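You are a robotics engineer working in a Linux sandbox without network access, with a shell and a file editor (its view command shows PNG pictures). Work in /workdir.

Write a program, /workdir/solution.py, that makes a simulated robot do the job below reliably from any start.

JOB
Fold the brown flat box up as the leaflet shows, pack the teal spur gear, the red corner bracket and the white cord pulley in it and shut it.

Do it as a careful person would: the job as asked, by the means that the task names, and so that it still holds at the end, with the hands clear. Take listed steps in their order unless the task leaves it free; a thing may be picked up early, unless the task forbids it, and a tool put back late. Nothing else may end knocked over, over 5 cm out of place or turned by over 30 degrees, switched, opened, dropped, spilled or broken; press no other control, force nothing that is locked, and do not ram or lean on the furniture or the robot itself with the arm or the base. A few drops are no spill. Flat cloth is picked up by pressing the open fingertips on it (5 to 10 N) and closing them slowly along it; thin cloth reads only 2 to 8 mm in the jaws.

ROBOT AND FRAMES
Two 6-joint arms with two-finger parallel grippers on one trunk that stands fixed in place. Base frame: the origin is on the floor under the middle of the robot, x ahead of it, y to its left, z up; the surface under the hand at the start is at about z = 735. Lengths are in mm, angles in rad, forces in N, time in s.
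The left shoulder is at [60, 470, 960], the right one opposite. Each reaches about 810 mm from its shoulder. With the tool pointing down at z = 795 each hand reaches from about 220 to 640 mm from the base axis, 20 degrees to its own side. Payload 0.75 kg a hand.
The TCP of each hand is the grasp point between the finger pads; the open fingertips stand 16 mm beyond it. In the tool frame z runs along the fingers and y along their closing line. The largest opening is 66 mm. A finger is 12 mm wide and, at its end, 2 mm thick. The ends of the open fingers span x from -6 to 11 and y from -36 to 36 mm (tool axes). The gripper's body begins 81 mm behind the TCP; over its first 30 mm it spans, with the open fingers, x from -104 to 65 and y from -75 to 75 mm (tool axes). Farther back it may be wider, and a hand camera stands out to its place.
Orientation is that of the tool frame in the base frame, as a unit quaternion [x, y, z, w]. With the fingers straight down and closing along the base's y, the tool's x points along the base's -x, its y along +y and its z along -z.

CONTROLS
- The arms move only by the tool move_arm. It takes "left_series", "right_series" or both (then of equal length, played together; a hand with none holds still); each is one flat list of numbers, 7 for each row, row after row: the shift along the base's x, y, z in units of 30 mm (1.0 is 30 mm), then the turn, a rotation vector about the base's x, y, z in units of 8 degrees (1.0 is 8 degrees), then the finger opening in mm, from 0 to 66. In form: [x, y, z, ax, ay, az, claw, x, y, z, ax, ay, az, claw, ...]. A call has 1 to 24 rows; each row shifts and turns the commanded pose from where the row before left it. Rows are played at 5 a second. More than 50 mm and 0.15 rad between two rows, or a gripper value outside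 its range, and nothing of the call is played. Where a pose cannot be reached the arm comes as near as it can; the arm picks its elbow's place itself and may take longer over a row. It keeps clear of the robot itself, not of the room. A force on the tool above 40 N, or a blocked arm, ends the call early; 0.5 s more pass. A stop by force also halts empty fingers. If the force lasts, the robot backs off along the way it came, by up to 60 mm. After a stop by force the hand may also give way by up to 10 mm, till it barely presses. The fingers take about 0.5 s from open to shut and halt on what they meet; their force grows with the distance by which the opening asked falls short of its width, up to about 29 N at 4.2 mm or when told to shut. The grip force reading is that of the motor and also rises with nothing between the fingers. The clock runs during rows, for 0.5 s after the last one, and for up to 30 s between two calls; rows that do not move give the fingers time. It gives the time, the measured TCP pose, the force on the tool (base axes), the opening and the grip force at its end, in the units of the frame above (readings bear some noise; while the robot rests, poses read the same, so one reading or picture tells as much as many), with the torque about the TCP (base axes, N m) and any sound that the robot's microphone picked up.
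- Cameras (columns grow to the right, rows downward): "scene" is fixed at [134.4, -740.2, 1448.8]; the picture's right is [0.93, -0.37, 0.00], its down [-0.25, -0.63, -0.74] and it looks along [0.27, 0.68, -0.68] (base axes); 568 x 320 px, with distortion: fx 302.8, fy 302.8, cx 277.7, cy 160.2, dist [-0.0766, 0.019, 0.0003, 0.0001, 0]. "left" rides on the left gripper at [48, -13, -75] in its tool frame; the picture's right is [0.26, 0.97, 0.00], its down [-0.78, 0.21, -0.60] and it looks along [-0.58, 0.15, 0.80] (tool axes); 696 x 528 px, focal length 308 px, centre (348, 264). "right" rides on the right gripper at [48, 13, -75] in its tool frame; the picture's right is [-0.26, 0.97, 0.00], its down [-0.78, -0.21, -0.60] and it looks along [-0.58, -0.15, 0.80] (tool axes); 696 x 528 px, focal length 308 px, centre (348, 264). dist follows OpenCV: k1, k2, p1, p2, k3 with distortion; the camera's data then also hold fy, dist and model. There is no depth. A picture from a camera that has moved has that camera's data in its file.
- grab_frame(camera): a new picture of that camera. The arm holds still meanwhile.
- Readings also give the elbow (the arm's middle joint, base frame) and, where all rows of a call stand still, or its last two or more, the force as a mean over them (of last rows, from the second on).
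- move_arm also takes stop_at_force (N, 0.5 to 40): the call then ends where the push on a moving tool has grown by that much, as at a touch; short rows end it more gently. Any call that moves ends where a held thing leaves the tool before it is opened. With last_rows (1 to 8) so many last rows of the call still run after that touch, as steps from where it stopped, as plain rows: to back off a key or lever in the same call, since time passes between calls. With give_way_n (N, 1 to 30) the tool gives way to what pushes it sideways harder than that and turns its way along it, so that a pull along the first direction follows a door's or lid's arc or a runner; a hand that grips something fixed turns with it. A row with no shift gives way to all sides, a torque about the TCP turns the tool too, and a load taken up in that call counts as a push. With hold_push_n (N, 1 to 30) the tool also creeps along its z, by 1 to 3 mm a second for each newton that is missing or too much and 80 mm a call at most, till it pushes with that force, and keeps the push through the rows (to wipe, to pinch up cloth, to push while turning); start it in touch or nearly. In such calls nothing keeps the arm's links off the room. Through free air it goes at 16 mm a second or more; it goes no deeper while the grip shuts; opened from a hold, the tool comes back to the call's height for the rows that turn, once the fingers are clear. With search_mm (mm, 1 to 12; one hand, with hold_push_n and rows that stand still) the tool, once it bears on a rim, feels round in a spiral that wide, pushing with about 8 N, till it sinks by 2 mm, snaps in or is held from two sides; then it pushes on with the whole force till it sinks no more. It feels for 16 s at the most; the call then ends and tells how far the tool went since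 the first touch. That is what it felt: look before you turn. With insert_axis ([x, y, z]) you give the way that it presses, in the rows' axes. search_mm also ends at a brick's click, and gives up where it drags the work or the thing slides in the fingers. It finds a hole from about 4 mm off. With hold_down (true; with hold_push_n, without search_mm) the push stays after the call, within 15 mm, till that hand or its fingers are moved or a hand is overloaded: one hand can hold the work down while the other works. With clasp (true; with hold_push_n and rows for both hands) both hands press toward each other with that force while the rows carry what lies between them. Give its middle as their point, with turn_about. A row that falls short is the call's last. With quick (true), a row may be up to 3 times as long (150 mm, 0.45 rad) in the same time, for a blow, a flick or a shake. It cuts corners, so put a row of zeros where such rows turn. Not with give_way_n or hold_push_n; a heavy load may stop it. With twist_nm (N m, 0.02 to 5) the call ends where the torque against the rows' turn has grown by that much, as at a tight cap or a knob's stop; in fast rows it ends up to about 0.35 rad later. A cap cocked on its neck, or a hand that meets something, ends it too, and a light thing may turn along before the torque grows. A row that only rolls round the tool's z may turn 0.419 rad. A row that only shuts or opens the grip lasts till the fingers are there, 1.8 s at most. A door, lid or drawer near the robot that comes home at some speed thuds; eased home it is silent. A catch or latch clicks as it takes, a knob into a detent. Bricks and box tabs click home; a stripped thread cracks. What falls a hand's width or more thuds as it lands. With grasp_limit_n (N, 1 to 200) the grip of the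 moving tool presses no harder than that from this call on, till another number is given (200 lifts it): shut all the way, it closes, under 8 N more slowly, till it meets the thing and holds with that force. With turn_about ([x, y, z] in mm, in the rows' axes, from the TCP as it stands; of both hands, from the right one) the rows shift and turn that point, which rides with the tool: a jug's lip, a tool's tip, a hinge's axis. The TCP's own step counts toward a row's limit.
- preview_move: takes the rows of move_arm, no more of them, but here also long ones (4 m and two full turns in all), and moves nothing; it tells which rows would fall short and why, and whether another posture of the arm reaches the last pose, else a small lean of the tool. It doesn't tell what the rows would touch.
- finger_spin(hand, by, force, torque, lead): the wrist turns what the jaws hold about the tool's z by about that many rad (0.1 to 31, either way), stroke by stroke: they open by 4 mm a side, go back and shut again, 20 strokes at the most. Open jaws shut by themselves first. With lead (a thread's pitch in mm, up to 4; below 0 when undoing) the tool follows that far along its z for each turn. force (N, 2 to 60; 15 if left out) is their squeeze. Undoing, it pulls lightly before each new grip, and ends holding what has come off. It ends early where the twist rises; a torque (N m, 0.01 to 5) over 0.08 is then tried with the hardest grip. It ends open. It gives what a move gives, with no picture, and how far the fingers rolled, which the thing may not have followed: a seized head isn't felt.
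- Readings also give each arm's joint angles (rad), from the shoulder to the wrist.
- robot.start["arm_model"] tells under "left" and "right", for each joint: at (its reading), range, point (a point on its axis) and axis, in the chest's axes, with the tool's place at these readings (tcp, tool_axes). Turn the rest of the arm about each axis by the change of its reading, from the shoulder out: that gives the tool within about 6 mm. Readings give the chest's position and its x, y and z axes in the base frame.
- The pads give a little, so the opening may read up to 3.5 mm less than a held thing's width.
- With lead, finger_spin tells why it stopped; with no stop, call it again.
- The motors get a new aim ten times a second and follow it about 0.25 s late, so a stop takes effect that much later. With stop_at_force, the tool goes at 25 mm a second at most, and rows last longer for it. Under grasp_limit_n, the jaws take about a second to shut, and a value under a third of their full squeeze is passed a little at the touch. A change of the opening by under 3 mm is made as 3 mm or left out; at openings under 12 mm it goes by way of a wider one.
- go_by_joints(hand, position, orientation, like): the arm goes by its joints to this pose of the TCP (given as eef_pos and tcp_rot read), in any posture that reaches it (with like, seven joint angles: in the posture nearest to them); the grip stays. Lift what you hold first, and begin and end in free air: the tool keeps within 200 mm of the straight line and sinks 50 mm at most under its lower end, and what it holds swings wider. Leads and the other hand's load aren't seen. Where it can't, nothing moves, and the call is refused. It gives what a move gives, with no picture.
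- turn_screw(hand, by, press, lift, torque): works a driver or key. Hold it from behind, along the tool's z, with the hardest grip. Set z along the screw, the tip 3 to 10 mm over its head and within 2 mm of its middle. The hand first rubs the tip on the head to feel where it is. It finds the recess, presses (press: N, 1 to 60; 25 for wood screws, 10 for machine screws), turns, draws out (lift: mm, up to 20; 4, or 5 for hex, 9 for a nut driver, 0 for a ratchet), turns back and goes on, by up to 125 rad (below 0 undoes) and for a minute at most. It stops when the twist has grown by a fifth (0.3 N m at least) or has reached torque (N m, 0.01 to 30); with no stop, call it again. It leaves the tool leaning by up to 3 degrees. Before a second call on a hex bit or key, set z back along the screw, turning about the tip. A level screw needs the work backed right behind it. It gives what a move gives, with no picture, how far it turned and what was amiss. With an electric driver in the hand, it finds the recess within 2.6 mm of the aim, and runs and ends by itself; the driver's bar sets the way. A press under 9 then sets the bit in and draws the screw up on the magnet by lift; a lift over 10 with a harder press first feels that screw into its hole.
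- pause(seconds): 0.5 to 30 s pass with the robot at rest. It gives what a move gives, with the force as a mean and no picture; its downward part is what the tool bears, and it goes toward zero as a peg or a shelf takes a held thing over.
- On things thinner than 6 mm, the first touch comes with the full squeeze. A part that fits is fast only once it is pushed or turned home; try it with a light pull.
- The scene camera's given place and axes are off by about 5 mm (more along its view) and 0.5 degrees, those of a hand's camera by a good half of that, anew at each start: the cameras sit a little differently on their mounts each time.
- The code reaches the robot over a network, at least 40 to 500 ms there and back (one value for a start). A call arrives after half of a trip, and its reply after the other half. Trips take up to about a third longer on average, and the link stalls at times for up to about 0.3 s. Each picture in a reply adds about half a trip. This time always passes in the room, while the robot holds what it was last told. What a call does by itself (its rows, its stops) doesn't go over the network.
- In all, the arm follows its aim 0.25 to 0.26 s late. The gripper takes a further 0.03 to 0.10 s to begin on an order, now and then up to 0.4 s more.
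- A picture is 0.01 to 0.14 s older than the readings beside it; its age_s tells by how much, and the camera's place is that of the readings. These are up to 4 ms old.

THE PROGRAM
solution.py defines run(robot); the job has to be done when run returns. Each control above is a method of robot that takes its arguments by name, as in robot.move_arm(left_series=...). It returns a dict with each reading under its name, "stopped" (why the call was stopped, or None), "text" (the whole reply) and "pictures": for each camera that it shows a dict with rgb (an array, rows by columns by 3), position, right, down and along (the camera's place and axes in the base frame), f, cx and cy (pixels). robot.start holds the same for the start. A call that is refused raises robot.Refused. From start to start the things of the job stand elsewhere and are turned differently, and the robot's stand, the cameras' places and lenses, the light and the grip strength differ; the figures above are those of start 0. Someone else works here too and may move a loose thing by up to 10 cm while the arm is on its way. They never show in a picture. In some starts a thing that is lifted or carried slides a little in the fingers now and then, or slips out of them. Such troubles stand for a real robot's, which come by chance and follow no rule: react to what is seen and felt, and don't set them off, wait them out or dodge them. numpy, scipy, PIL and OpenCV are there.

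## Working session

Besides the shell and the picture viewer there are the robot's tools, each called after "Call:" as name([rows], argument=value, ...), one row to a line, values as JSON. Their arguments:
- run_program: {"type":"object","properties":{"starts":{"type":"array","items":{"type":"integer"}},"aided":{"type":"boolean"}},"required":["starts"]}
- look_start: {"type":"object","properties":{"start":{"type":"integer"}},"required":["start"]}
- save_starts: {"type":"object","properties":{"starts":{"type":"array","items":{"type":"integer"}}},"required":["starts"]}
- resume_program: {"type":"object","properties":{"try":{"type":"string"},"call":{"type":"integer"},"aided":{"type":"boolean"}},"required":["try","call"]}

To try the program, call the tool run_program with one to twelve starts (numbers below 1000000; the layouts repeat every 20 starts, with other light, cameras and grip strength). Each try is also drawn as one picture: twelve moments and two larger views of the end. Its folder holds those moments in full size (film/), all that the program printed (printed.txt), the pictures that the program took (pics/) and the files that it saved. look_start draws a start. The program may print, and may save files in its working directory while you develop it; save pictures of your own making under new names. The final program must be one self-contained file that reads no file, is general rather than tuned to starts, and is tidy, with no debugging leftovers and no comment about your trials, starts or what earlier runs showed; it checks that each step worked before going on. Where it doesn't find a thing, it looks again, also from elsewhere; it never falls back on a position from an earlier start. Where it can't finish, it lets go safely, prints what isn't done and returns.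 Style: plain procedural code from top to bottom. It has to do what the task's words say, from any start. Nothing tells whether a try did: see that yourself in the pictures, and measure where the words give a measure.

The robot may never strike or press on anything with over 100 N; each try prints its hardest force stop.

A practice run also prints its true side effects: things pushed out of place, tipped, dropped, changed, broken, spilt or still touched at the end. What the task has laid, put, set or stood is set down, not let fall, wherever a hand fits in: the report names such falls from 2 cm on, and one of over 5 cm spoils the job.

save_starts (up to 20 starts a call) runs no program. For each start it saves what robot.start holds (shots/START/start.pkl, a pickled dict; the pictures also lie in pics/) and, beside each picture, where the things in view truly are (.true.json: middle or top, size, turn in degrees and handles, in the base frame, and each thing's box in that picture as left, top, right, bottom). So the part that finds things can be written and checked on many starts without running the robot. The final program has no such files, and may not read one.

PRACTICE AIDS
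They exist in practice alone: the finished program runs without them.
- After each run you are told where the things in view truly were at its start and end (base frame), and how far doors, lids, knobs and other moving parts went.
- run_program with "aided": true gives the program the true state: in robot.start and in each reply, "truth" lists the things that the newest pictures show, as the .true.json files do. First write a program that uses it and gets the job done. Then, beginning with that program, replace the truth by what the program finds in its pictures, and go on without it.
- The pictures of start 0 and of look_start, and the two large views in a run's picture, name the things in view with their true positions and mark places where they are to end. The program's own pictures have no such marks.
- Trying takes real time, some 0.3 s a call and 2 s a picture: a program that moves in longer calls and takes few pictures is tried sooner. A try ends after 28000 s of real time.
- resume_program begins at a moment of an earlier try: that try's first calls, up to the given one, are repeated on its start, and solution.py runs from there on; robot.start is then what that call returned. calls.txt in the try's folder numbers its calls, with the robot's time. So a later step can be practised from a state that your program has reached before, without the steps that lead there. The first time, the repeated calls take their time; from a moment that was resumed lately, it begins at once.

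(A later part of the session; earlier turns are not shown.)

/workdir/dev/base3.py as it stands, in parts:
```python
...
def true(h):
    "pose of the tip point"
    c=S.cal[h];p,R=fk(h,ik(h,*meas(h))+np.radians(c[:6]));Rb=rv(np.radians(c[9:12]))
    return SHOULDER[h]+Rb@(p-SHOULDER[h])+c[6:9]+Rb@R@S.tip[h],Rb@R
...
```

```bash
cd /workdir; ls; ls src dev; cat mk.sh; wc -l src/*.py dev/hooks.py
```

```text
__pycache__
dev
mk.sh
pics
runs
shots
solution.py
src
start0
tmp
dev:
base0.py
base1.py
base2.py
base3.py
cal10.py
calib_off.py
e1.py
e2.py
e3.py
e4.py
e5.py
e6.py
e7.py
e8.py
e9.py
flatfit.py
hooks.py
kin.py
ortho.py
sheet.py
x1.py

src:
a_arm.py
b_move.py
c_see.py
d_cal.py
#!/bin/bash
# usage: mk.sh experiment.py -> solution.py with hooks
cd /workdir; cat src/[a-y]_*.py dev/hooks.py $1 > solution.py; python3 -m py_compile solution.py
  129 src/a_arm.py
   93 src/b_move.py
  317 src/c_see.py
   55 src/d_cal.py
   46 dev/hooks.py
  640 total
```

```bash
cd /workdir; cat src/a_arm.py src/b_move.py
```

```text
"""Fold the flat mailer box, pack the three parts in it and shut it.

Lengths are in mm, forces in N.  Angles are in degrees where a step names them and in rad in the
estimate.  The box frame lies on the table under the middle of the box's floor: Y points to the
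front wall, X to the side that is far from the robot, Z up.
"""
from types import SimpleNamespace

import cv2
import numpy as np
from scipy.ndimage import map_coordinates
from scipy.spatial.transform import Rotation

S = SimpleNamespace()  # all that the program knows, filled in by begin()
HANDS = ('left', 'right')
TABLE = 735.0
DEG = np.pi / 180

# ---------------------------------------------------------------- geometry of the arms

MIRROR = {'left': -1.0, 'right': 1.0}
SHOULDER = {'left': np.array([60.0, 470, 960]), 'right': np.array([60.0, -470, 960])}
UPPER_ARM, FOREARM, HAND = np.array([59.55, 0, 300]), 300.0, 199.8
JOINT_MIN = np.array([-3.0, -1.75, 0.36, -3.0, -1.8, -3.0])
JOINT_MAX = np.array([3.0, 1.19, 3.05, 3.0, 2.15, 3.0])
TIP = np.array([3.4, 0, 15.3])  # middle of the shut fingertips' end, tool frame
OPEN = 66.0


def rot(vector):
    return cv2.Rodrigues(np.array(vector, float))[0]


def unrot(R):
    return Rotation.from_matrix(R).as_rotvec()


def rot_y(a):
    return rot([0, a, 0])


def rot_z(a):
    return rot([0, 0, a])


def unit(v):
    return np.array(v, float) / np.linalg.norm(v)


def chain(hand, q):
    """TCP, tool axes, and a point and the axis of each joint."""
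    m, shoulder = MIRROR[hand], SHOULDER[hand]
    R0 = rot_z(m * q[0])
    R1 = R0 @ rot_y(q[1])
    R2 = R1 @ rot_y(q[2])
    R3 = R2 @ rot_z(m * q[3])
    R4 = R3 @ rot_y(q[4])
    R5 = R4 @ rot_z(m * q[5])
    elbow = shoulder + R1 @ UPPER_ARM
    wrist = elbow + FOREARM * R2[:, 2]
    points = np.array([shoulder, shoulder, elbow, wrist, wrist, wrist])
    axes = np.array([[0, 0, m], R0[:, 1], R1[:, 1], m * R2[:, 2], R3[:, 1], m * R4[:, 2]])
    return wrist + HAND * R5[:, 2], R5, points, axes


def jacobian(hand, q):
    tcp, _, points, axes = chain(hand, q)
    return np.vstack([np.cross(axes, tcp - points).T, axes.T])


def inverse(hand, tcp, R):
    """Joint angles for a TCP pose, with the arm stretched toward it if it lies too far."""
    m, w = MIRROR[hand], tcp - HAND * R[:, 2] - SHOULDER[hand]
    upper, crank = np.linalg.norm(UPPER_ARM), np.arctan2(UPPER_ARM[0], UPPER_ARM[2])
    bend = np.arccos(np.clip((w @ w - upper ** 2 - FOREARM ** 2) / (2 * upper * FOREARM), -1, 1))
    q1 = (np.arctan2(np.hypot(w[0], w[1]), w[2]) - crank
          - np.arctan2(FOREARM * np.sin(bend), upper + FOREARM * np.cos(bend)))
    waist = np.arctan2(w[1], w[0])
    M = (rot_z(waist) @ rot_y(q1 + bend + crank)).T @ R
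    return np.array([m * waist, q1, bend + crank, m * np.arctan2(M[1, 2], M[0, 2]),
                     np.arccos(np.clip(M[2, 2], -1, 1)), m * np.arctan2(M[2, 1], -M[2, 0])])


def tool(yaw, lean=0.0, toward=0.0):
    """Fingers down with the camera looking along heading yaw, then the tips leant toward a heading."""
    t = toward * DEG
    return rot(lean * DEG * np.array([np.sin(t), -np.cos(t), 0])) @ rot_z(yaw * DEG) @ np.diag([-1.0, 1, -1])


# The estimate S.x (covariance S.P) holds for each arm its joints' zero errors, its base's shift and
# turn and its camera's shift and turn; then the scene camera's, the box's pose and its creases' angles.
ARM = {'left': slice(0, 18), 'right': slice(18, 36)}
SCENE, BOX, CREASES = slice(36, 42), slice(42, 45), slice(45, 59)
ARM_SPREAD = np.r_[np.array([1.2, 0.7, 0.7, 2.5, 2.5, 2.5]) * DEG, 6, 6, 3, [0.3 * DEG] * 3, 4, 4, 4, [0.3 * DEG] * 3]


def true_tool(hand, q, x):
    """Where the TCP truly is when the motors read q."""
    c = x[ARM[hand]]
    tcp, R = chain(hand, q + c[:6])[:2]
    base = rot(c[9:12])
    return SHOULDER[hand] + base @ (tcp - SHOULDER[hand]) + c[6:9], base @ R


def motor_angles(hand, tcp, R):
    c = S.x[ARM[hand]]
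    base = rot(c[9:12])
    return inverse(hand, SHOULDER[hand] + base.T @ (tcp - c[6:9] - SHOULDER[hand]), base.T @ R) - c[:6]


def reachable(hand, tip, R):
    q = motor_angles(hand, tip - R @ TIP, R)
    return bool((q > JOINT_MIN).all() and (q < JOINT_MAX).all() and q[2] > 0.5 and q[4] > 0.3)


def read_pose(hand):
    return np.array(S.reply[hand + '_eef_pos']), Rotation.from_quat(S.reply[hand + '_tcp_rot']).as_matrix()


def read_angles(hand):
    return inverse(hand, *read_pose(hand))


def where(hand):
    """True place of the point of the tool that is being steered."""
    tcp, R = true_tool(hand, read_angles(hand), S.x)
    return tcp + R @ S.point[hand]


# ---------------------------------------------------------------- moving the soft arms

STIFFNESS = np.array([82, 210, 245, 43, 82, 20]) * 1000.0  # N mm / rad
# How far the joints lag their command: a constant pose offset (6), sag under three masses, friction (6).
LAG = np.array([-1, 0, -2, 0, 0, 0, -0.6, -0.9, -0.1, 4.3, 11.3, 9, 3, 3, 4])
LAG_SPREAD = np.array([1.5, 1.5, 3, 3, 3, 7, 0.15, 0.08, 0.03, 1, 1, 1, 0.7, 0.7, 1.3])
NO_FORCE = np.zeros(3)


def lag_terms(hand, q, way):
    _, R, points, axes = chain(hand, q)
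    masses = ((points[2], 2), (points[3], 3), (points[3] + 100 * R[:, 2], 6))
    weight = np.array([np.sum(axes * np.cross(p - points, [0, 0, -9.81]), 1) * (np.arange(6) < n)
                       for p, n in masses]).T
    weight[:, 2] -= weight[:, 1]
    load = np.ones(6)
    load[1] = 0.22 + abs(weight[1] @ [1, 1.5, 1]) / 9500
    J = np.linalg.pinv(jacobian(hand, q))
    sag = weight / np.array([43, 265, 227, 10, 37, 10])[:, None]
    return np.hstack([J[:, :3], J[:, 3:] @ R / 1000, sag / 1000, np.diag(way * load) / 1000])


def learn_lag(hand):
    """After a move through free air: refine the lag model by where the arm came to rest."""
    A = lag_terms(hand, S.angles[hand], S.way[hand])
    miss = inverse(hand, *S.command[hand]) - read_angles(hand) - A @ S.lag[hand]
    if S.angles[hand][4] < 0.4 or abs(miss).max() > 0.03:
        return
    noise = np.array([1.5, 1.6, 2.2, 2.2, 2.5, 2.8]) / 1000 * np.where(abs(S.way[hand]) > 0.99, 1, 4)
    P = S.lag_cov[hand] + np.diag(LAG_SPREAD * 0.05) ** 2
    K = P @ A.T @ np.linalg.inv(A @ P @ A.T + np.diag(noise ** 2))
    S.lag[hand] = S.lag[hand] + K @ miss
    S.lag_cov[hand] = P - K @ A @ P


def steer(hand, point):
    """From now on the aims of this hand mean this point of the tool."""
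    place, R, grip, force = S.aim[hand]
    S.aim[hand] = (place + R @ (point - S.point[hand]), R, grip, force)
    S.point[hand] = np.array(point, float)


def aim(place, R, grip, force=NO_FORCE):
    return np.array(place, float), R, grip, np.array(force, float)


def blend(a, b, t):
    return aim(a[0] + (b[0] - a[0]) * t, rot(unrot(b[1] @ a[1].T) * t) @ a[1], a[2] + (b[2] - a[2]) * t,
               a[3] + (b[3] - a[3]) * t)


def row_for(hand, target):
    """One row of move_arm that makes up for the joints' lag and presses with the target's force."""
    place, R, grip, force = target
    q = motor_angles(hand, place - R @ S.point[hand], R)
    S.way[hand] = np.clip(S.way[hand] + (q - S.angles[hand]) / 0.002, -1, 1)
    S.angles[hand] = q
    torque = jacobian(hand, q).T @ np.r_[force, np.cross(R @ S.point[hand], force)]
    tcp, R = chain(hand, q + lag_terms(hand, q, S.way[hand]) @ S.lag[hand] + torque / STIFFNESS)[:2]
    shift, turn = tcp - S.command[hand][0], unrot(R @ S.command[hand][1].T)
    part = min(1, 48 / (np.linalg.norm(shift) + 1e-9), 0.145 / (np.linalg.norm(turn) + 1e-9))
    S.command[hand] = (S.command[hand][0] + part * shift, rot(part * turn) @ S.command[hand][1])
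    return [float(v) for v in np.r_[part * shift / 30, part * turn / (8 * DEG), np.clip(grip, 0, OPEN)]]


def move(step=25.0, wait=0, free=False, **paths):
    """Lead one hand or both through aims (one, or a list), by rows of at most step mm."""
    paths = {h: [S.aim[h]] + (p if isinstance(p, list) else [p]) for h, p in paths.items()}
    rows = {h: [] for h in paths}
    for i in range(1, max(len(p) for p in paths.values())):
        legs = {h: (p[min(i - 1, len(p) - 1)], p[min(i, len(p) - 1)]) for h, p in paths.items()}
        count = max(max(np.linalg.norm(b[0] - a[0]) / step, np.linalg.norm(unrot(b[1] @ a[1].T)) / 0.1,
                        np.linalg.norm(b[3] - a[3]) / 3, abs(b[2] - a[2]) / 15) for a, b in legs.values())
        count = max(1, int(np.ceil(count - 0.01)))
        for k in range(1, count + 1):
            for h, (a, b) in legs.items():
                rows[h].append(row_for(h, blend(a, b, k / count)))
    for h, path in paths.items():
        S.aim[h] = path[-1]
        rows[h] += [row_for(h, path[-1]) for _ in range(wait)]
    for first in range(0, len(rows[h]), 24):
        S.reply = S.robot.move_arm(**{h + '_series': sum(r[first:first + 24], []) for h, r in rows.items()})
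        if S.reply['stopped']:
            for h in rows:
                S.command[h] = read_pose(h)
                S.aim[h] = aim(where(h), true_tool(h, read_angles(h), S.x)[1], S.aim[h][2])
            return False
    if free:
        for h in rows:
            learn_lag(h)
    return True
```

```bash
cd /workdir; cat src/c_see.py src/d_cal.py dev/hooks.py dev/x1.py
```

```text
# ---------------------------------------------------------------- the box's panels


def both_halves(half):
    return half + [(-x, y) for x, y in half[::-1]]


def mirrored(outline, mx, my=1):
    return [(mx * x, my * y) for x, y in outline][::mx * my]


SIDE = [(91.5, -84), (144.5, -84), (144.5, 84), (91.5, 84)]
EAR = [(94.7, 83.3), (142.6, 83.3), (142.6, 123.1), (132.6, 143.2), (94.7, 143.2)]
WING = [(86, -296.5), (132, -278.8), (132, -195.5), (122.9, -177.5), (114, -163.8), (104.9, -153.8), (96, -147.9),
        (86, -146)]
# name: parent, direction in which it lies from its crease, the crease's distance, outline on the flat blank
PANELS = {
    'floor': (None, None, 0, both_halves([(91.5, -86.5), (91.5, 86.5)])),
    'far side': ('floor', (1, 0, 0), 91.5, SIDE),
    'near side': ('floor', (-1, 0, 0), 91.5, mirrored(SIDE, -1)),
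    'far front ear': ('far side', (0, 1, 0), 83.3, EAR),
    'far back ear': ('far side', (0, -1, 0), 83.3, mirrored(EAR, 1, -1)),
    'near front ear': ('near side', (0, 1, 0), 83.3, mirrored(EAR, -1)),
    'near back ear': ('near side', (0, -1, 0), 83.3, mirrored(EAR, -1, -1)),
    'front wall': ('floor', (0, 1, 0), 86.5, both_halves([(92.8, 86.5), (92.8, 139.4)])),
    'wall top': ('front wall', (0, 1, 0), 139.4, both_halves([(89, 139.4), (88.7, 146.4)])),
    'inner wall': ('wall top', (0, 1, 0), 146.4, both_halves(
        [(88.7, 146.4), (85.9, 197.4), (68.2, 197.5), (65.7, 200.5), (35.3, 200.5), (32.3, 197.5)])),
    'back wall': ('floor', (0, -1, 0), 86.5, both_halves([(91.5, -139.9), (91.5, -86.5)])),
    'lid': ('back wall', (0, -1, 0), 139.9, both_halves([(87, -303.3), (87, -139.9)])),
    'far wing': ('lid', (1, 0, 0), 86, WING),
    'near wing': ('lid', (-1, 0, 0), 86, mirrored(WING, -1)),
    'flap': ('lid', (0, -1, 0), 303.3, both_halves([(70.5, -347), (82.2, -303.3)])),
}
NAMES = list(PANELS)
INDEX = {name: CREASES.start + i for i, name in enumerate(NAMES[1:])}
HALF_CARD = 1.5


def edge_samples(spacing=4.0):
    """Points along all panels' edges on the flat blank, their outward normals and their panels."""
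    points, normals, owners = [], [], []
    for i, name in enumerate(NAMES):
        outline = np.array(PANELS[name][3], float)
        for a, b in zip(outline, np.roll(outline, -1, 0)):
            count, d = int(np.ceil(np.linalg.norm(b - a) / spacing)), unit(b - a)
            points += [[*(a + (b - a) * (k + 0.5) / count), 0] for k in range(count)]
            normals += [[d[1], -d[0], 0]] * count
            owners += [i] * count
    return np.array(points), np.array(normals), np.array(owners)


EDGE, EDGE_NORMAL, EDGE_PANEL = edge_samples()


def panel_frames(x):
    """For each panel the turn and shift that take the flat blank's mid-plane to the base frame."""
    bx, by, yaw = x[BOX]
    frames = {'floor': (rot_z(yaw), np.array([bx, by, TABLE + HALF_CARD]))}
    for name in NAMES[1:]:
        parent, (dx, dy, _), distance, _ = PANELS[name]
        R, shift = frames[parent]
        fold, pivot = rot([dy * x[INDEX[name]], -dx * x[INDEX[name]], 0]), np.array([dx, dy, 0]) * distance
        frames[name] = (R @ fold, shift + R @ (pivot - fold @ pivot))
    return frames


def placed(x, points, owners):
    frames = list(panel_frames(x).values())
    turns, shifts = np.array([f[0] for f in frames]), np.array([f[1] for f in frames])
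    return np.einsum('nij,nj->ni', turns[owners], points) + shifts[owners]


def box_axes():
    return rot_z(S.x[BOX][2])


def at(x, y, z):
    """A point of the box frame in the base frame."""
    return np.array([*S.x[BOX][:2], TABLE]) + box_axes() @ [x, y, z]


def in_box(point):
    return box_axes().T @ (point - at(0, 0, 0))


def angle(name):
    return S.x[INDEX[name]] / DEG


def doubt(part, spread):
    """Forget what was known about this part of the estimate, down to the given spread."""
    index = np.atleast_1d(np.arange(len(S.x))[part])
    S.P[index, index] += np.square(spread)


def expect(name, degrees, spread):
    S.x[INDEX[name]] = degrees * DEG
    doubt(INDEX[name], spread * DEG)


# ---------------------------------------------------------------- cameras


def prepare(name, picture):
    """Add to a picture what the fits need: the camera's mount, and where card, mat and fingers show."""
    u, _, v = np.linalg.svd(np.array([picture['right'], picture['down'], picture['along']], float).T)
    view = SimpleNamespace(name=name, R=u @ v, place=np.array(picture['position'], float),
                           focal=np.array([picture['f'], picture.get('fy', picture['f'])]),
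                           centre=np.array([picture['cx'], picture['cy']]), dist=picture.get('dist'))
    view.rgb = cv2.GaussianBlur(np.asarray(picture['rgb'], np.float32), (0, 0), 0.7)
    r, g, b = np.moveaxis(view.rgb + 4, 2, 0)
    view.free = np.ones(r.shape, np.uint8)
    if name in HANDS:
        view.q = read_angles(name)
        tcp, R = chain(name, view.q)[:2]
        view.R, view.place = R.T @ view.R, R.T @ (view.place - tcp)
        for side in (1, -1):
            finger = [(x, side * (S.reply[name + '_opening'] / 2 + y), z)
                      for z, xs, ys in ((17, (-4, 11), (-2, 4)), (-40, (-26, 22), (-2, 28))) for x in xs for y in ys]
            corners = pixels(view, (view.R, view.place + view_shift(name)), np.array(finger))[0]
            cv2.fillConvexPoly(view.free, cv2.convexHull(corners.astype(np.int32)), 0)
    view.card = ((r > 1.1 * g) & (r < 1.9 * g) & (r > 1.35 * b) & (r > 30) & (view.free > 0)).astype(np.float32)
    view.mat = ((g > 1.15 * r) & (g > 25) & (view.free > 0)).astype(np.float32)
    return view


def view_shift(hand):
    return S.x[ARM[hand]][12:15]


def snap(name):
    return prepare(name, S.robot.grab_frame(camera=name)['pictures'][name])


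def camera(view, x):
    """True axes and place of the camera that took this view."""
    if view.name == 'scene':
        return rot(x[SCENE][3:]) @ view.R, view.place + x[SCENE][:3]
    c = x[ARM[view.name]]
    tcp, R = true_tool(view.name, view.q, x)
    return R @ view.R @ rot(c[15:18]), tcp + R @ (view.place + c[12:15])


def to_pixels(view, local):
    uv = local[..., :2] / np.maximum(local[..., 2:], 10)
    if view.dist is not None:
        r2 = np.minimum(np.sum(uv ** 2, -1, keepdims=True), 2)
        uv = uv * (1 + view.dist[0] * r2 + view.dist[1] * r2 ** 2)
    return view.centre + view.focal * uv


def pixels(view, pose, points):
    local = (points - pose[1]) @ pose[0]
    return to_pixels(view, local), local[..., 2]


def sample(image, uv, order=1):
    return map_coordinates(image, [uv[..., 1], uv[..., 0]], order=order, cval=0)


def from_above(view, image, height, cell):
    """The image laid on a level plane over the table; also the base x and y of its rows and columns."""
    xs, ys = np.arange(60, 820, cell), np.arange(-760, 520, cell)
    grid = np.stack([*np.meshgrid(xs, ys, indexing='ij'), np.full((len(xs), len(ys)), TABLE + height)], -1)
    uv, depth = pixels(view, camera(view, S.x), grid)
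    return (sample(image, uv) * (depth > 20)).astype(np.float32), xs, ys


# ---------------------------------------------------------------- finding the box in a view


def find_blank(views):
    """Match the flat blank's shape, at every place and turn, to the card that the views show."""
    cell, half = 5.0, 80
    layers = [from_above(v, v.card - v.mat, 3, cell) for v in views]
    seen = cv2.copyMakeBorder(np.clip(sum(layer[0] for layer in layers), -1, 1), *[half] * 4, cv2.BORDER_CONSTANT)
    best = (-np.inf,)
    for yaw in np.arange(-180, 180, 3) * DEG:
        shape = np.zeros((2 * half + 1, 2 * half + 1), np.float32)
        for panel in PANELS.values():
            corners = np.array(panel[3]) @ rot_z(yaw)[:2, :2].T / cell + half
            cv2.fillPoly(shape, [np.round(corners[:, ::-1] * 16).astype(np.int32)], 1, shift=4)
        rim = cv2.dilate(shape, np.ones((11, 11))) - shape
        core = cv2.erode(shape, np.ones((11, 11)))
        _, score, _, (col, row) = cv2.minMaxLoc(cv2.matchTemplate(seen, shape - 0.7 * core - rim, cv2.TM_CCORR))
        best = max(best, (score, layers[0][1][row], layers[0][2][col], yaw))
    return best


def silhouette(view, x):
    """The edge samples that stand against the background: flat points, panels, pixels, image normals."""
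    pose = camera(view, x)
    up = np.array([0, 0, HALF_CARD])
    middle = placed(x, EDGE, EDGE_PANEL)
    facing = np.sign(np.sum((placed(x, EDGE + up, EDGE_PANEL) - middle) * (pose[1] - middle), 1))
    points = EDGE + facing[:, None] * up
    uv, depth = pixels(view, pose, placed(x, points, EDGE_PANEL))
    along = pixels(view, pose, placed(x, points + np.cross(up, EDGE_NORMAL), EDGE_PANEL))[0] - uv
    normal = along[:, ::-1] * [-1, 1] * facing[:, None] / (np.linalg.norm(along, axis=1)[:, None] + 1e-9)
    covered = np.zeros(view.card.shape, np.uint8)
    for i in range(len(NAMES)):
        cv2.fillPoly(covered, [np.round(np.clip(uv[EDGE_PANEL == i], -5000, 5000) * 4).astype(np.int32)], 1, shift=2)
    keep = (depth > 30) & (sample(covered, uv + 3 * normal, 0) + sample(covered, uv + 7 * normal, 0) == 0)
    return points[keep], EDGE_PANEL[keep], uv[keep], normal[keep]


def derivative(function, x, index):
    y = function(x)
    columns = []
    for i in index:
        nudged = x.copy()
        nudged[i] += 1e-4
        columns.append((function(nudged) - y) / 1e-4)
    return y, np.array(columns).T


def box_in_camera(view, x):
    R, place = camera(view, x)
    box_R, box_place = panel_frames(x)['floor']
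    return R.T @ box_R, R.T @ (box_place - place)


def rough_fit(view, index):
    """Search the whole doubt about box and camera for the pose that best parts card from mat."""
    R0, t0 = box_in_camera(view, S.x)

    def twist(x):
        R, t = box_in_camera(view, x)
        return np.r_[unrot(R @ R0.T), t - t0]

    J = derivative(twist, S.x, index)[1]
    P = S.P[np.ix_(index, index)]
    prior = J @ P @ J.T + np.diag(np.r_[[1e-6] * 3, [0.1] * 3])
    points, owners, _, normal = silhouette(view, S.x)
    if len(points) < 20:
        return S.x
    pick = np.linspace(0, len(points) - 1, 160).astype(int)
    local, normal = (placed(S.x, points[pick], owners[pick]) - at(0, 0, HALF_CARD)) @ box_axes() @ R0.T, normal[pick]
    random = np.random.default_rng(0)
    mean, cov = np.zeros(6), 1.5 * prior
    for blur in (16, 12, 9, 7, 5, 4, 3, 2, 2):
        card, mat = (cv2.GaussianBlur(m, (0, 0), blur) for m in (view.card, view.mat))
        tries = random.multivariate_normal(mean, cov, 900)
        uv = to_pixels(view, local @ Rotation.from_rotvec(tries[:, :3]).as_matrix().transpose(0, 2, 1)
                       + (t0 + tries[:, 3:])[:, None])
        inner, outer = uv - 1.3 * blur * normal, uv + 1.3 * blur * normal
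        score = np.sum(sample(card, inner, 0) * sample(mat, outer, 0), 1)
        score -= 0.3 * np.sum(tries @ np.linalg.inv(prior) * tries, 1)
        elite = tries[np.argsort(-score)[:40]]
        mean, cov = elite.mean(0), 1.6 * np.cov(elite.T) + 0.02 * cov
    x = S.x.copy()
    x[index] += P @ J.T @ np.linalg.solve(prior, mean)
    return x


def find_edges(view, uv, normal, reach):
    """Along each normal, the strongest step from card to background; also which samples could show one."""
    steps = np.arange(-reach - 3, reach + 3.01, 0.5)
    line = uv[:, None] + normal[:, None] * steps[:, None]
    level = sample(view.rgb[..., 0] - 0.7 * view.rgb[..., 2], line)
    fall = level[:, :-2] - level[:, 2:]
    n, k = np.arange(len(uv)), fall[:, 5:-5].argmax(1) + 5
    before, peak, after = fall[n, k - 1], fall[n, k], fall[n, k + 1]
    offset = steps[k + 1] + 0.25 * (before - after) / np.minimum(before - 2 * peak + after, -1e-6)
    found = uv + normal * offset[:, None]
    clear = sample(view.free, line, 0).min(1) > 0
    good = (clear & (peak >= before) & (peak >= after) & (peak > 0.1 * level[n, k - 4])
            & (sample(view.card, found - 2.5 * normal, 0) > 0)
            & (sample(view.mat, found + 3 * normal, 0) + sample(view.mat, found + 7 * normal, 0) > 0))
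    known = view.card + view.mat
    shown = clear & (sample(known, uv - 4 * normal, 0) > 0) & (sample(known, uv + 7 * normal, 0) > 0)
    return found, good, shown


def fine_fit(view, x, index):
    """Iterated Kalman update by the outline's edges.  Gives estimate, covariance, and hits and chances by panel."""
    size = len(index)
    information = np.zeros((size + 6, size + 6))
    information[:size, :size] = np.linalg.inv(S.P[np.ix_(index, index)])
    information[size:, size:] = np.diag(np.r_[[0.06 * DEG] * 3, [0.3] * 3] ** -2)
    x = np.r_[x, np.zeros(6)]  # the last six take up this one picture's own pose error
    start, free = np.r_[S.x, np.zeros(6)], np.r_[index, len(S.x) + np.arange(6)]
    for reach in (9, 6, 4, 2.5):
        points, owners, uv, normal = silhouette(view, x)
        found, good, shown = find_edges(view, uv, normal, reach)

        def misses(x):
            R, place = camera(view, x)
            uv = pixels(view, (R @ rot(x[-6:-3]), place + x[-3:]), placed(x, points, owners))[0]
            return np.sum((uv - found) * normal, 1)

        miss, J = derivative(misses, x, free)
        change = np.zeros(size + 6)
        for _ in range(6):
            weight = good / (1 + ((miss + J @ change) / (reach / 4)) ** 2) / 1.0 ** 2
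            H = information + J.T @ (J * weight[:, None])
            change = -np.linalg.solve(H, information @ (x - start)[free] + J.T @ (weight * miss))
        x[free] += change
    hit = good & (abs(miss + J @ change) < 1.5)
    prior, posterior = S.P[np.ix_(index, index)], np.linalg.inv(H)[:size, :size]
    gain = S.P[:, index] @ information[:size, :size]
    return (S.x + gain @ (x - start)[index], S.P - gain @ (prior - posterior) @ gain.T,
            np.bincount(owners[hit], minlength=len(NAMES)), np.bincount(owners[shown | hit], minlength=len(NAMES)))


def fit(view):
    """Improve the estimate by one view, if the box's outline is found in it.  Gives the hits by panel."""
    index = np.r_[SCENE if view.name == 'scene' else ARM[view.name], BOX, CREASES]
    x, P, hits, chances = fine_fit(view, rough_fit(view, index), index)
    S.last = hits, chances
    if hits.sum() < 40 or hits.sum() < 0.7 * chances.sum():
        return None
    S.x, S.P = x, (P + P.T) / 2
    return dict(zip(NAMES, hits))


# ---------------------------------------------------------------- getting ready

SIGHT = np.array([-0.43, 0, 0.9])  # the part of a hand's picture that the fingers leave free, tool axes
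LENS = np.array([48.0, 0, -75])


def begin(robot):
    S.robot, S.reply = robot, robot.start
    S.x = np.zeros(CREASES.stop)
    S.P = np.diag(np.r_[ARM_SPREAD, ARM_SPREAD, [5] * 3, [0.5 * DEG] * 3, 8, 8, 2 * DEG, [0.1 * DEG] * 14] ** 2)
    S.point = {h: TIP for h in HANDS}
    S.command = {h: (read_pose(h)[0] + [0, 0, 6], tool(0)) for h in HANDS}
    S.angles = {h: read_angles(h) for h in HANDS}
    S.aim = {h: aim(where(h), read_pose(h)[1], OPEN) for h in HANDS}
    S.way = {h: np.zeros(6) for h in HANDS}
    S.lag = {h: LAG.copy() for h in HANDS}
    S.lag_cov = {h: np.diag(LAG_SPREAD ** 2) for h in HANDS}


def parked(hand):
    return aim([270, -310 * MIRROR[hand], 960], tool(25 * MIRROR[hand]), OPEN)


def heading(hand, point):
    """Direction from this hand's shoulder to a point."""
    dx, dy = point[:2] - SHOULDER[hand][:2]
    return np.arctan2(dy, dx) / DEG


def view_of(hand, target, R, distance):
    """An aim from which this hand's camera sees the target, shifted toward the shoulder till it is in reach."""
    tip = target - R @ (SIGHT * distance + LENS - TIP)
    tip[2] = max(tip[2], TABLE + 125)
    tip[0] = np.clip(tip[0], 230, 480)
    for _ in range(40):
        if reachable(hand, tip, R):
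            break
        tip[:2] += 10 * unit(np.array([250, -250 * MIRROR[hand]]) - tip[:2])
    return aim(tip, R, OPEN)


def calibrate(hand):
    """Look at the flat blank in varied postures, which tells how this arm and its camera truly sit."""
    good = 0
    for turn, lean, toward, distance in ((0, 0, 0, 380), (0, 15, 180, 330), (-45, 20, 60, 300), (-85, 25, 0, 270),
                                         (-30, 25, -70, 270), (0, 25, 0, 260), (45, 20, -60, 300), (85, 25, 0, 270),
                                         (30, 25, 70, 270), (0, 0, 0, 250)):
        target = at(0, -60 + 70 * -MIRROR[hand], 0)
        radial = heading(hand, target)
        R = tool(radial + turn, lean, radial + toward)
        move(free=True, **{hand: view_of(hand, target, R, distance)})
        good += fit(snap(hand)) is not None
    return good >= 6


# ---- development hooks
import pickle,time,os,copy
D=SimpleNamespace(log=[],calls=0,truth={},t0=time.time())
def fmt(v): return ','.join(f'{x:.1f}' for x in v)
def say(*a):
    with open('dbg.txt','a') as f: print(*[fmt(x) if isinstance(x,np.ndarray) else (round(x,1) if isinstance(x,float) else x) for x in a],file=f)
class Spy:
    def __init__(s,r): s.r=r;s.start=r.start;s.Refused=r.Refused;s.note(r.start)
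    def note(s,r):
        D.fresh={t['name']:t for t in r.get('truth') or []};D.truth.update(D.fresh)
    def __getattr__(s,n):
        def f(**k):
            r=getattr(s.r,n)(**k);D.calls+=1;s.note(r)
            extra=[l for l in r.get('text','').split('\n') if not l.startswith(('left_','right_','chest','time_s','right joints','left joints'))]
            if n=='move_arm' and (extra or r['stopped']): say('  !',D.calls,r['stopped'],' '.join(extra)[:200])
            if n=='grab_frame': D.pic=r['pictures'][k['camera']]
            return r
        return f
TN={'far side':'left side','near side':'right side','far front ear':'left front ear','far back ear':'left back ear','near front ear':'right front ear','near back ear':'right back ear','far wing':'left lid wing','near wing':'right lid wing','flap':'lid flap'}
def tang(n):
    t=D.truth.get('brown flat box '+TN.get(n,n));return t['now'] if t else 0.
def abbr(n): return ''.join(w[0] for w in n.split()).upper() if n!='flap' else 'FL'
def tbox():
    b=D.truth.get('brown flat box');return np.array([*b['centre'][:2],(b['yaw']+360)%360-180]) if b else np.zeros(3)
def state():
    b=D.truth.get('brown flat box',{})
    return f"T[{','.join('%.0f'%v for v in tbox())}{' tilt%s'%b['tilt'] if b.get('tilt') else ''} "+' '.join(f"{abbr(n)}{tang(n):.0f}{'' if 'brown flat box '+TN.get(n,n) in D.fresh else '?'}" for n in NAMES[1:] if abs(tang(n))>1.5)+']'
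def est(): return f"E[{fmt(S.x[BOX]/[1,1,DEG])} "+' '.join(f"{abbr(n)}{angle(n):.0f}" for n in NAMES[1:] if abs(angle(n))>1.5)+']'
def rep(tag,*hs): say(tag,*[f"{h[0]} {fmt(in_box(where(h)))} e {fmt(box_axes().T@(S.aim[h][0]-where(h)))}" for h in hs],state())
def snapshot(): return copy.deepcopy({k:v for k,v in vars(S).items() if k!='robot' and k!='reply'})|{'reply':{k:v for k,v in S.reply.items() if k not in('pictures','arm_model')}}
_snap=snap
def snap(name):
    v=_snap(name);D.log.append(dict(name=name,pic=D.pic,S=snapshot(),truth=copy.deepcopy(D.truth),call=D.calls));return v
_fit=fit
def fit(view):
    t=time.time();r=_fit(view)
    if D.verbose: say(f' fit#{len(D.log)-1}',view.name,'ok' if r else 'BAD',S.last[0].sum(),'/',S.last[1].sum(),est(),state())
    return r
D.verbose=True
def checkpoint(name):
    pickle.dump((snapshot(),D.truth),open(f'cp_{name}.pkl','wb'));say('== checkpoint',name,'call',D.calls)
def restore(robot,path):
    s,t=pickle.load(open(path,'rb'));vars(S).update(s);S.robot=robot;S.reply=robot.start;D.truth={**t,**D.truth}
def run(robot):
    try: main(Spy(robot))
    finally: pickle.dump(D.log,open('log.pkl','wb'));say('real',round(time.time()-D.t0),'calls',D.calls)
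def main(robot):
    begin(robot)
    say(os.getcwd(),os.path.exists('/workdir/NOTES.md'))
    move(free=True,left=parked('left'),right=parked('right'))
    v=snap('scene');b=find_blank([v]);S.x[BOX]=b[1:];say(b[0],est(),state());fit(v)
    for h in ('right','left'):
        calibrate(h);move(free=True,**{h:parked(h)})
        c=S.x[ARM[h]];say(h,c[:6]/DEG,c[6:9],c[9:12]/DEG,c[12:15],c[15:]/DEG)
    checkpoint('cal')
```

```bash
cd /workdir; cat dev/e9.py; ls runs; ls runs/019_start10 runs/019_start10/pics | head -60; cat runs/019_start10/dbg.txt | tail -30
```

```text
def run(robot):
  init(robot,CAL);B=tbox()
  try:
    Rl=TB(-85,25,-85);Y=-60;g=66
    mk=lambda a,b:B@framey([-np.tan(np.radians(a)),np.tan(np.radians(b)),-1],[1,0,0])@rz(np.pi)
    use('right',(3.4,-g/2,15.3))
    for a,b in (((-60,60,140),(140,-150,130)),((-35,0,60),(150,Y,60)),((-35,-50,15),(150,Y,40))):
        go(free=True,step=15,left=(W(*a),Rl,0),right=(W(*b),mk(0,0),g))
    go(step=3,left=(W(-35,-50,4.5),Rl));go(left=(W(-35,-50,4.5),Rl,0,[0,0,-28]));shot('scene')
    for a,b,N in ((5,0,11),(5,0,14),(5,0,18)):
      tbox();R=mk(a,b)
      for p in ((152,Y,25),(149,Y,10)): go(free=True,step=8,right=(W(*p),R,g))
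      go(step=3,right=(W(149,Y,0.5),R));go(right=(W(149,Y,0.5),R,g,[0,0,-3]))
      go(step=2,right=(W(144,Y,0.5),R,g,B@[-5,0,-3]));go(right=(W(144,Y,0.5),R,g,B@[-5,0,0]));rep((a,b,N),'right');o=[]
      for z in range(3,42,3):
        x=91.5+np.sqrt(53**2-z*z);n=min(N,5+z*.7);t=np.arcsin(z/53)
        go(step=2,right=(W(x,Y,z),R,g,B@[-n*np.cos(t),0,0]),left=(W(-35,-50,4.5),Rl,0,B@[n*.5,0,-28]));p=Winv(true('right')[0]);o.append(f"{z}:{fmt(p)}:{ang('left side'):.1f}")
        if p[0]<x-9: break
      say('  ',*o)
      if p[0]>x-9: go(right=(W(x+5,Y,z),R,g),left=(W(-35,-50,4.5),Rl,0,[0,0,-28]));p[0]=152
      go(right=(W(p[0],Y,p[2]+15),R,g),left=(W(-35,-50,4.5),Rl,0,[0,0,-28]));say('   rest',state())
      if ang('left side')>3: break
    for t in (2,5,20):
        S.r=robot.pause(seconds=t);say(state())
  finally: dump()
002_start7
003_start0
004_start10
005_start10
006_start10
007_start10
008_start10
009_start10
009_start3
010_start10
011_start10
012_start10
013_start10
014_start10
015_start10
016_start10
017_start10
018_start10
019_start10
runs/019_start10:
calls.txt
cp_cal.pkl
dbg.txt
film
film.png
log.pkl
pics
printed.txt
solution.py

runs/019_start10/pics:
000_left.json
000_left.png
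000_right.json
000_right.png
000_scene.json
000_scene.png
002_scene.json
002_scene.png
004_right.json
004_right.png
006_right.json
006_right.png
009_right.json
009_right.png
011_right.json
011_right.png
014_right.json
014_right.png
016_right.json
016_right.png
019_right.json
019_right.png
021_right.json
021_right.png
024_right.json
024_right.png
026_right.json
026_right.png
030_left.json
030_left.png
032_left.json
032_left.png
034_left.json
034_left.png
037_left.json
037_left.png
039_left.json
039_left.png
042_left.json
042_left.png
044_left.json
044_left.png
047_left.json
047_left.png
049_left.json
049_left.png
052_left.json
052_left.png
/workdir/runs/019_start10 True
3381.3 E[345.0,-25.0,12.0 ] T[340,-31,12 ]
 fit#0 scene ok 259 / 263 E[343.2,-32.8,12.0 ] T[340,-31,12 ]
 fit#1 right ok 248 / 254 E[338.4,-33.8,12.1 ] T[340,-31,12 ]
 fit#2 right ok 242 / 250 E[337.5,-33.8,12.0 ] T[340,-31,12 ]
 fit#3 right ok 222 / 226 E[337.8,-33.5,12.0 ] T[340,-31,12 ]
 fit#4 right ok 171 / 176 E[337.8,-33.4,11.9 ] T[340,-31,12 ]
 fit#5 right ok 188 / 192 E[338.2,-33.6,11.9 ] T[340,-31,12 ]
 fit#6 right ok 206 / 220 E[337.9,-33.3,12.0 ] T[340,-31,12 ]
 fit#7 right ok 238 / 250 E[337.9,-33.4,12.0 ] T[340,-31,12 ]
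 fit#8 right ok 141 / 184 E[338.0,-33.4,11.9 ] T[340,-31,12 ]
 fit#9 right ok 198 / 213 E[338.1,-33.4,11.9 ] T[340,-31,12 ]
 fit#10 right ok 166 / 174 E[338.1,-33.4,11.9 ] T[340,-31,12 ]
right 0.4,-0.1,0.2,-1.5,3.4,-0.2 9.5,0.6,1.2 -0.3,0.0,0.0 -6.8,-4.6,4.8 -0.1,-0.1,-0.1
 fit#11 left ok 218 / 243 E[336.7,-33.6,12.0 ] T[340,-31,12 ]
 fit#12 left ok 212 / 238 E[337.5,-33.7,12.0 ] T[340,-31,12 ]
 fit#13 left ok 184 / 208 E[337.7,-33.3,11.9 ] T[340,-31,12 ]
 fit#14 left ok 202 / 223 E[337.7,-33.4,11.9 ] T[340,-31,12 ]
 fit#15 left ok 188 / 219 E[337.6,-33.3,11.9 ] T[340,-31,12 ]
 fit#16 left ok 165 / 192 E[337.5,-33.2,11.9 ] T[340,-31,12 ]
 fit#17 left ok 198 / 228 E[337.6,-33.2,11.9 ] T[340,-31,12 ]
 fit#18 left ok 118 / 142 E[337.6,-33.2,11.9 ] T[340,-31,12 ]
 fit#19 left ok 150 / 173 E[337.5,-33.2,11.9 ] T[340,-31,12 ]
 fit#20 left ok 163 / 188 E[337.5,-33.2,11.9 ] T[340,-31,12 ]
left -0.7,0.3,-0.1,2.3,1.0,-3.5 1.2,-0.4,-0.2 -0.1,-0.2,0.0 2.7,-1.4,-2.2 0.2,0.0,0.1
== checkpoint cal call 44
real 45 calls 44
```

View /workdir/start0/pics/000_scene.png

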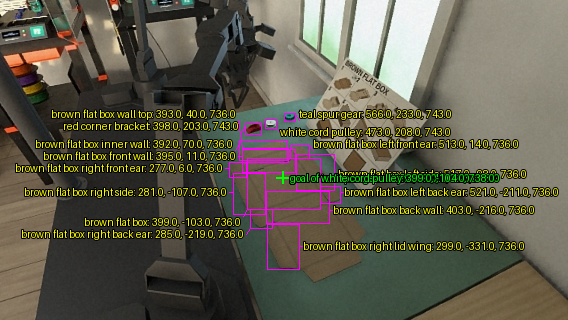

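```bash
cd /workdir; cat dev/sheet.py; python3 dev/sheet.py 3 520 runs/019_start10/pics/002_scene.png runs/019_start10/pics/004_right.png runs/019_start10/pics/014_right.png runs/019_start10/pics/030_left.png runs/019_start10/pics/037_left.png runs/019_start10/pics/052_left.png; python3 -c "
import json
for t in json.load(open('shots/0/pics/000_scene.true.json')) if False else []: print(t)
"; ls shots/0 shots/0/pics 2>/dev/null; ls pics | head
```

```text
import sys,cv2,numpy as np
def sheet(ims,out,cols=4,w=464,labels=None):
    t=[]
    for i,im in enumerate(ims):
        a=np.zeros((int(w*528/696),w,3),np.uint8); b=cv2.resize(im,(w,int(w*im.shape[0]/im.shape[1])),interpolation=cv2.INTER_AREA)[:a.shape[0]]; a[:b.shape[0]]=b
        cv2.putText(a,str(labels[i] if labels else i),(4,16),0,0.55,(0,255,255),1,cv2.LINE_AA); t.append(a)
    while len(t)%cols: t.append(t[0]*0)
    cv2.imwrite(out,np.vstack([np.hstack(t[i:i+cols]) for i in range(0,len(t),cols)]))
if __name__=='__main__':
    fs=sys.argv[3:]; sheet([cv2.imread(f) for f in fs],'tmp/s.png',int(sys.argv[1]),int(sys.argv[2]),[f.split('/')[-1][:-4] for f in fs])
shots/0:
pics
start.pkl

shots/0/pics:
000_left.json
000_left.png
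000_left.true.json
000_right.json
000_right.png
000_right.true.json
000_scene.json
000_scene.png
000_scene.true.json
```

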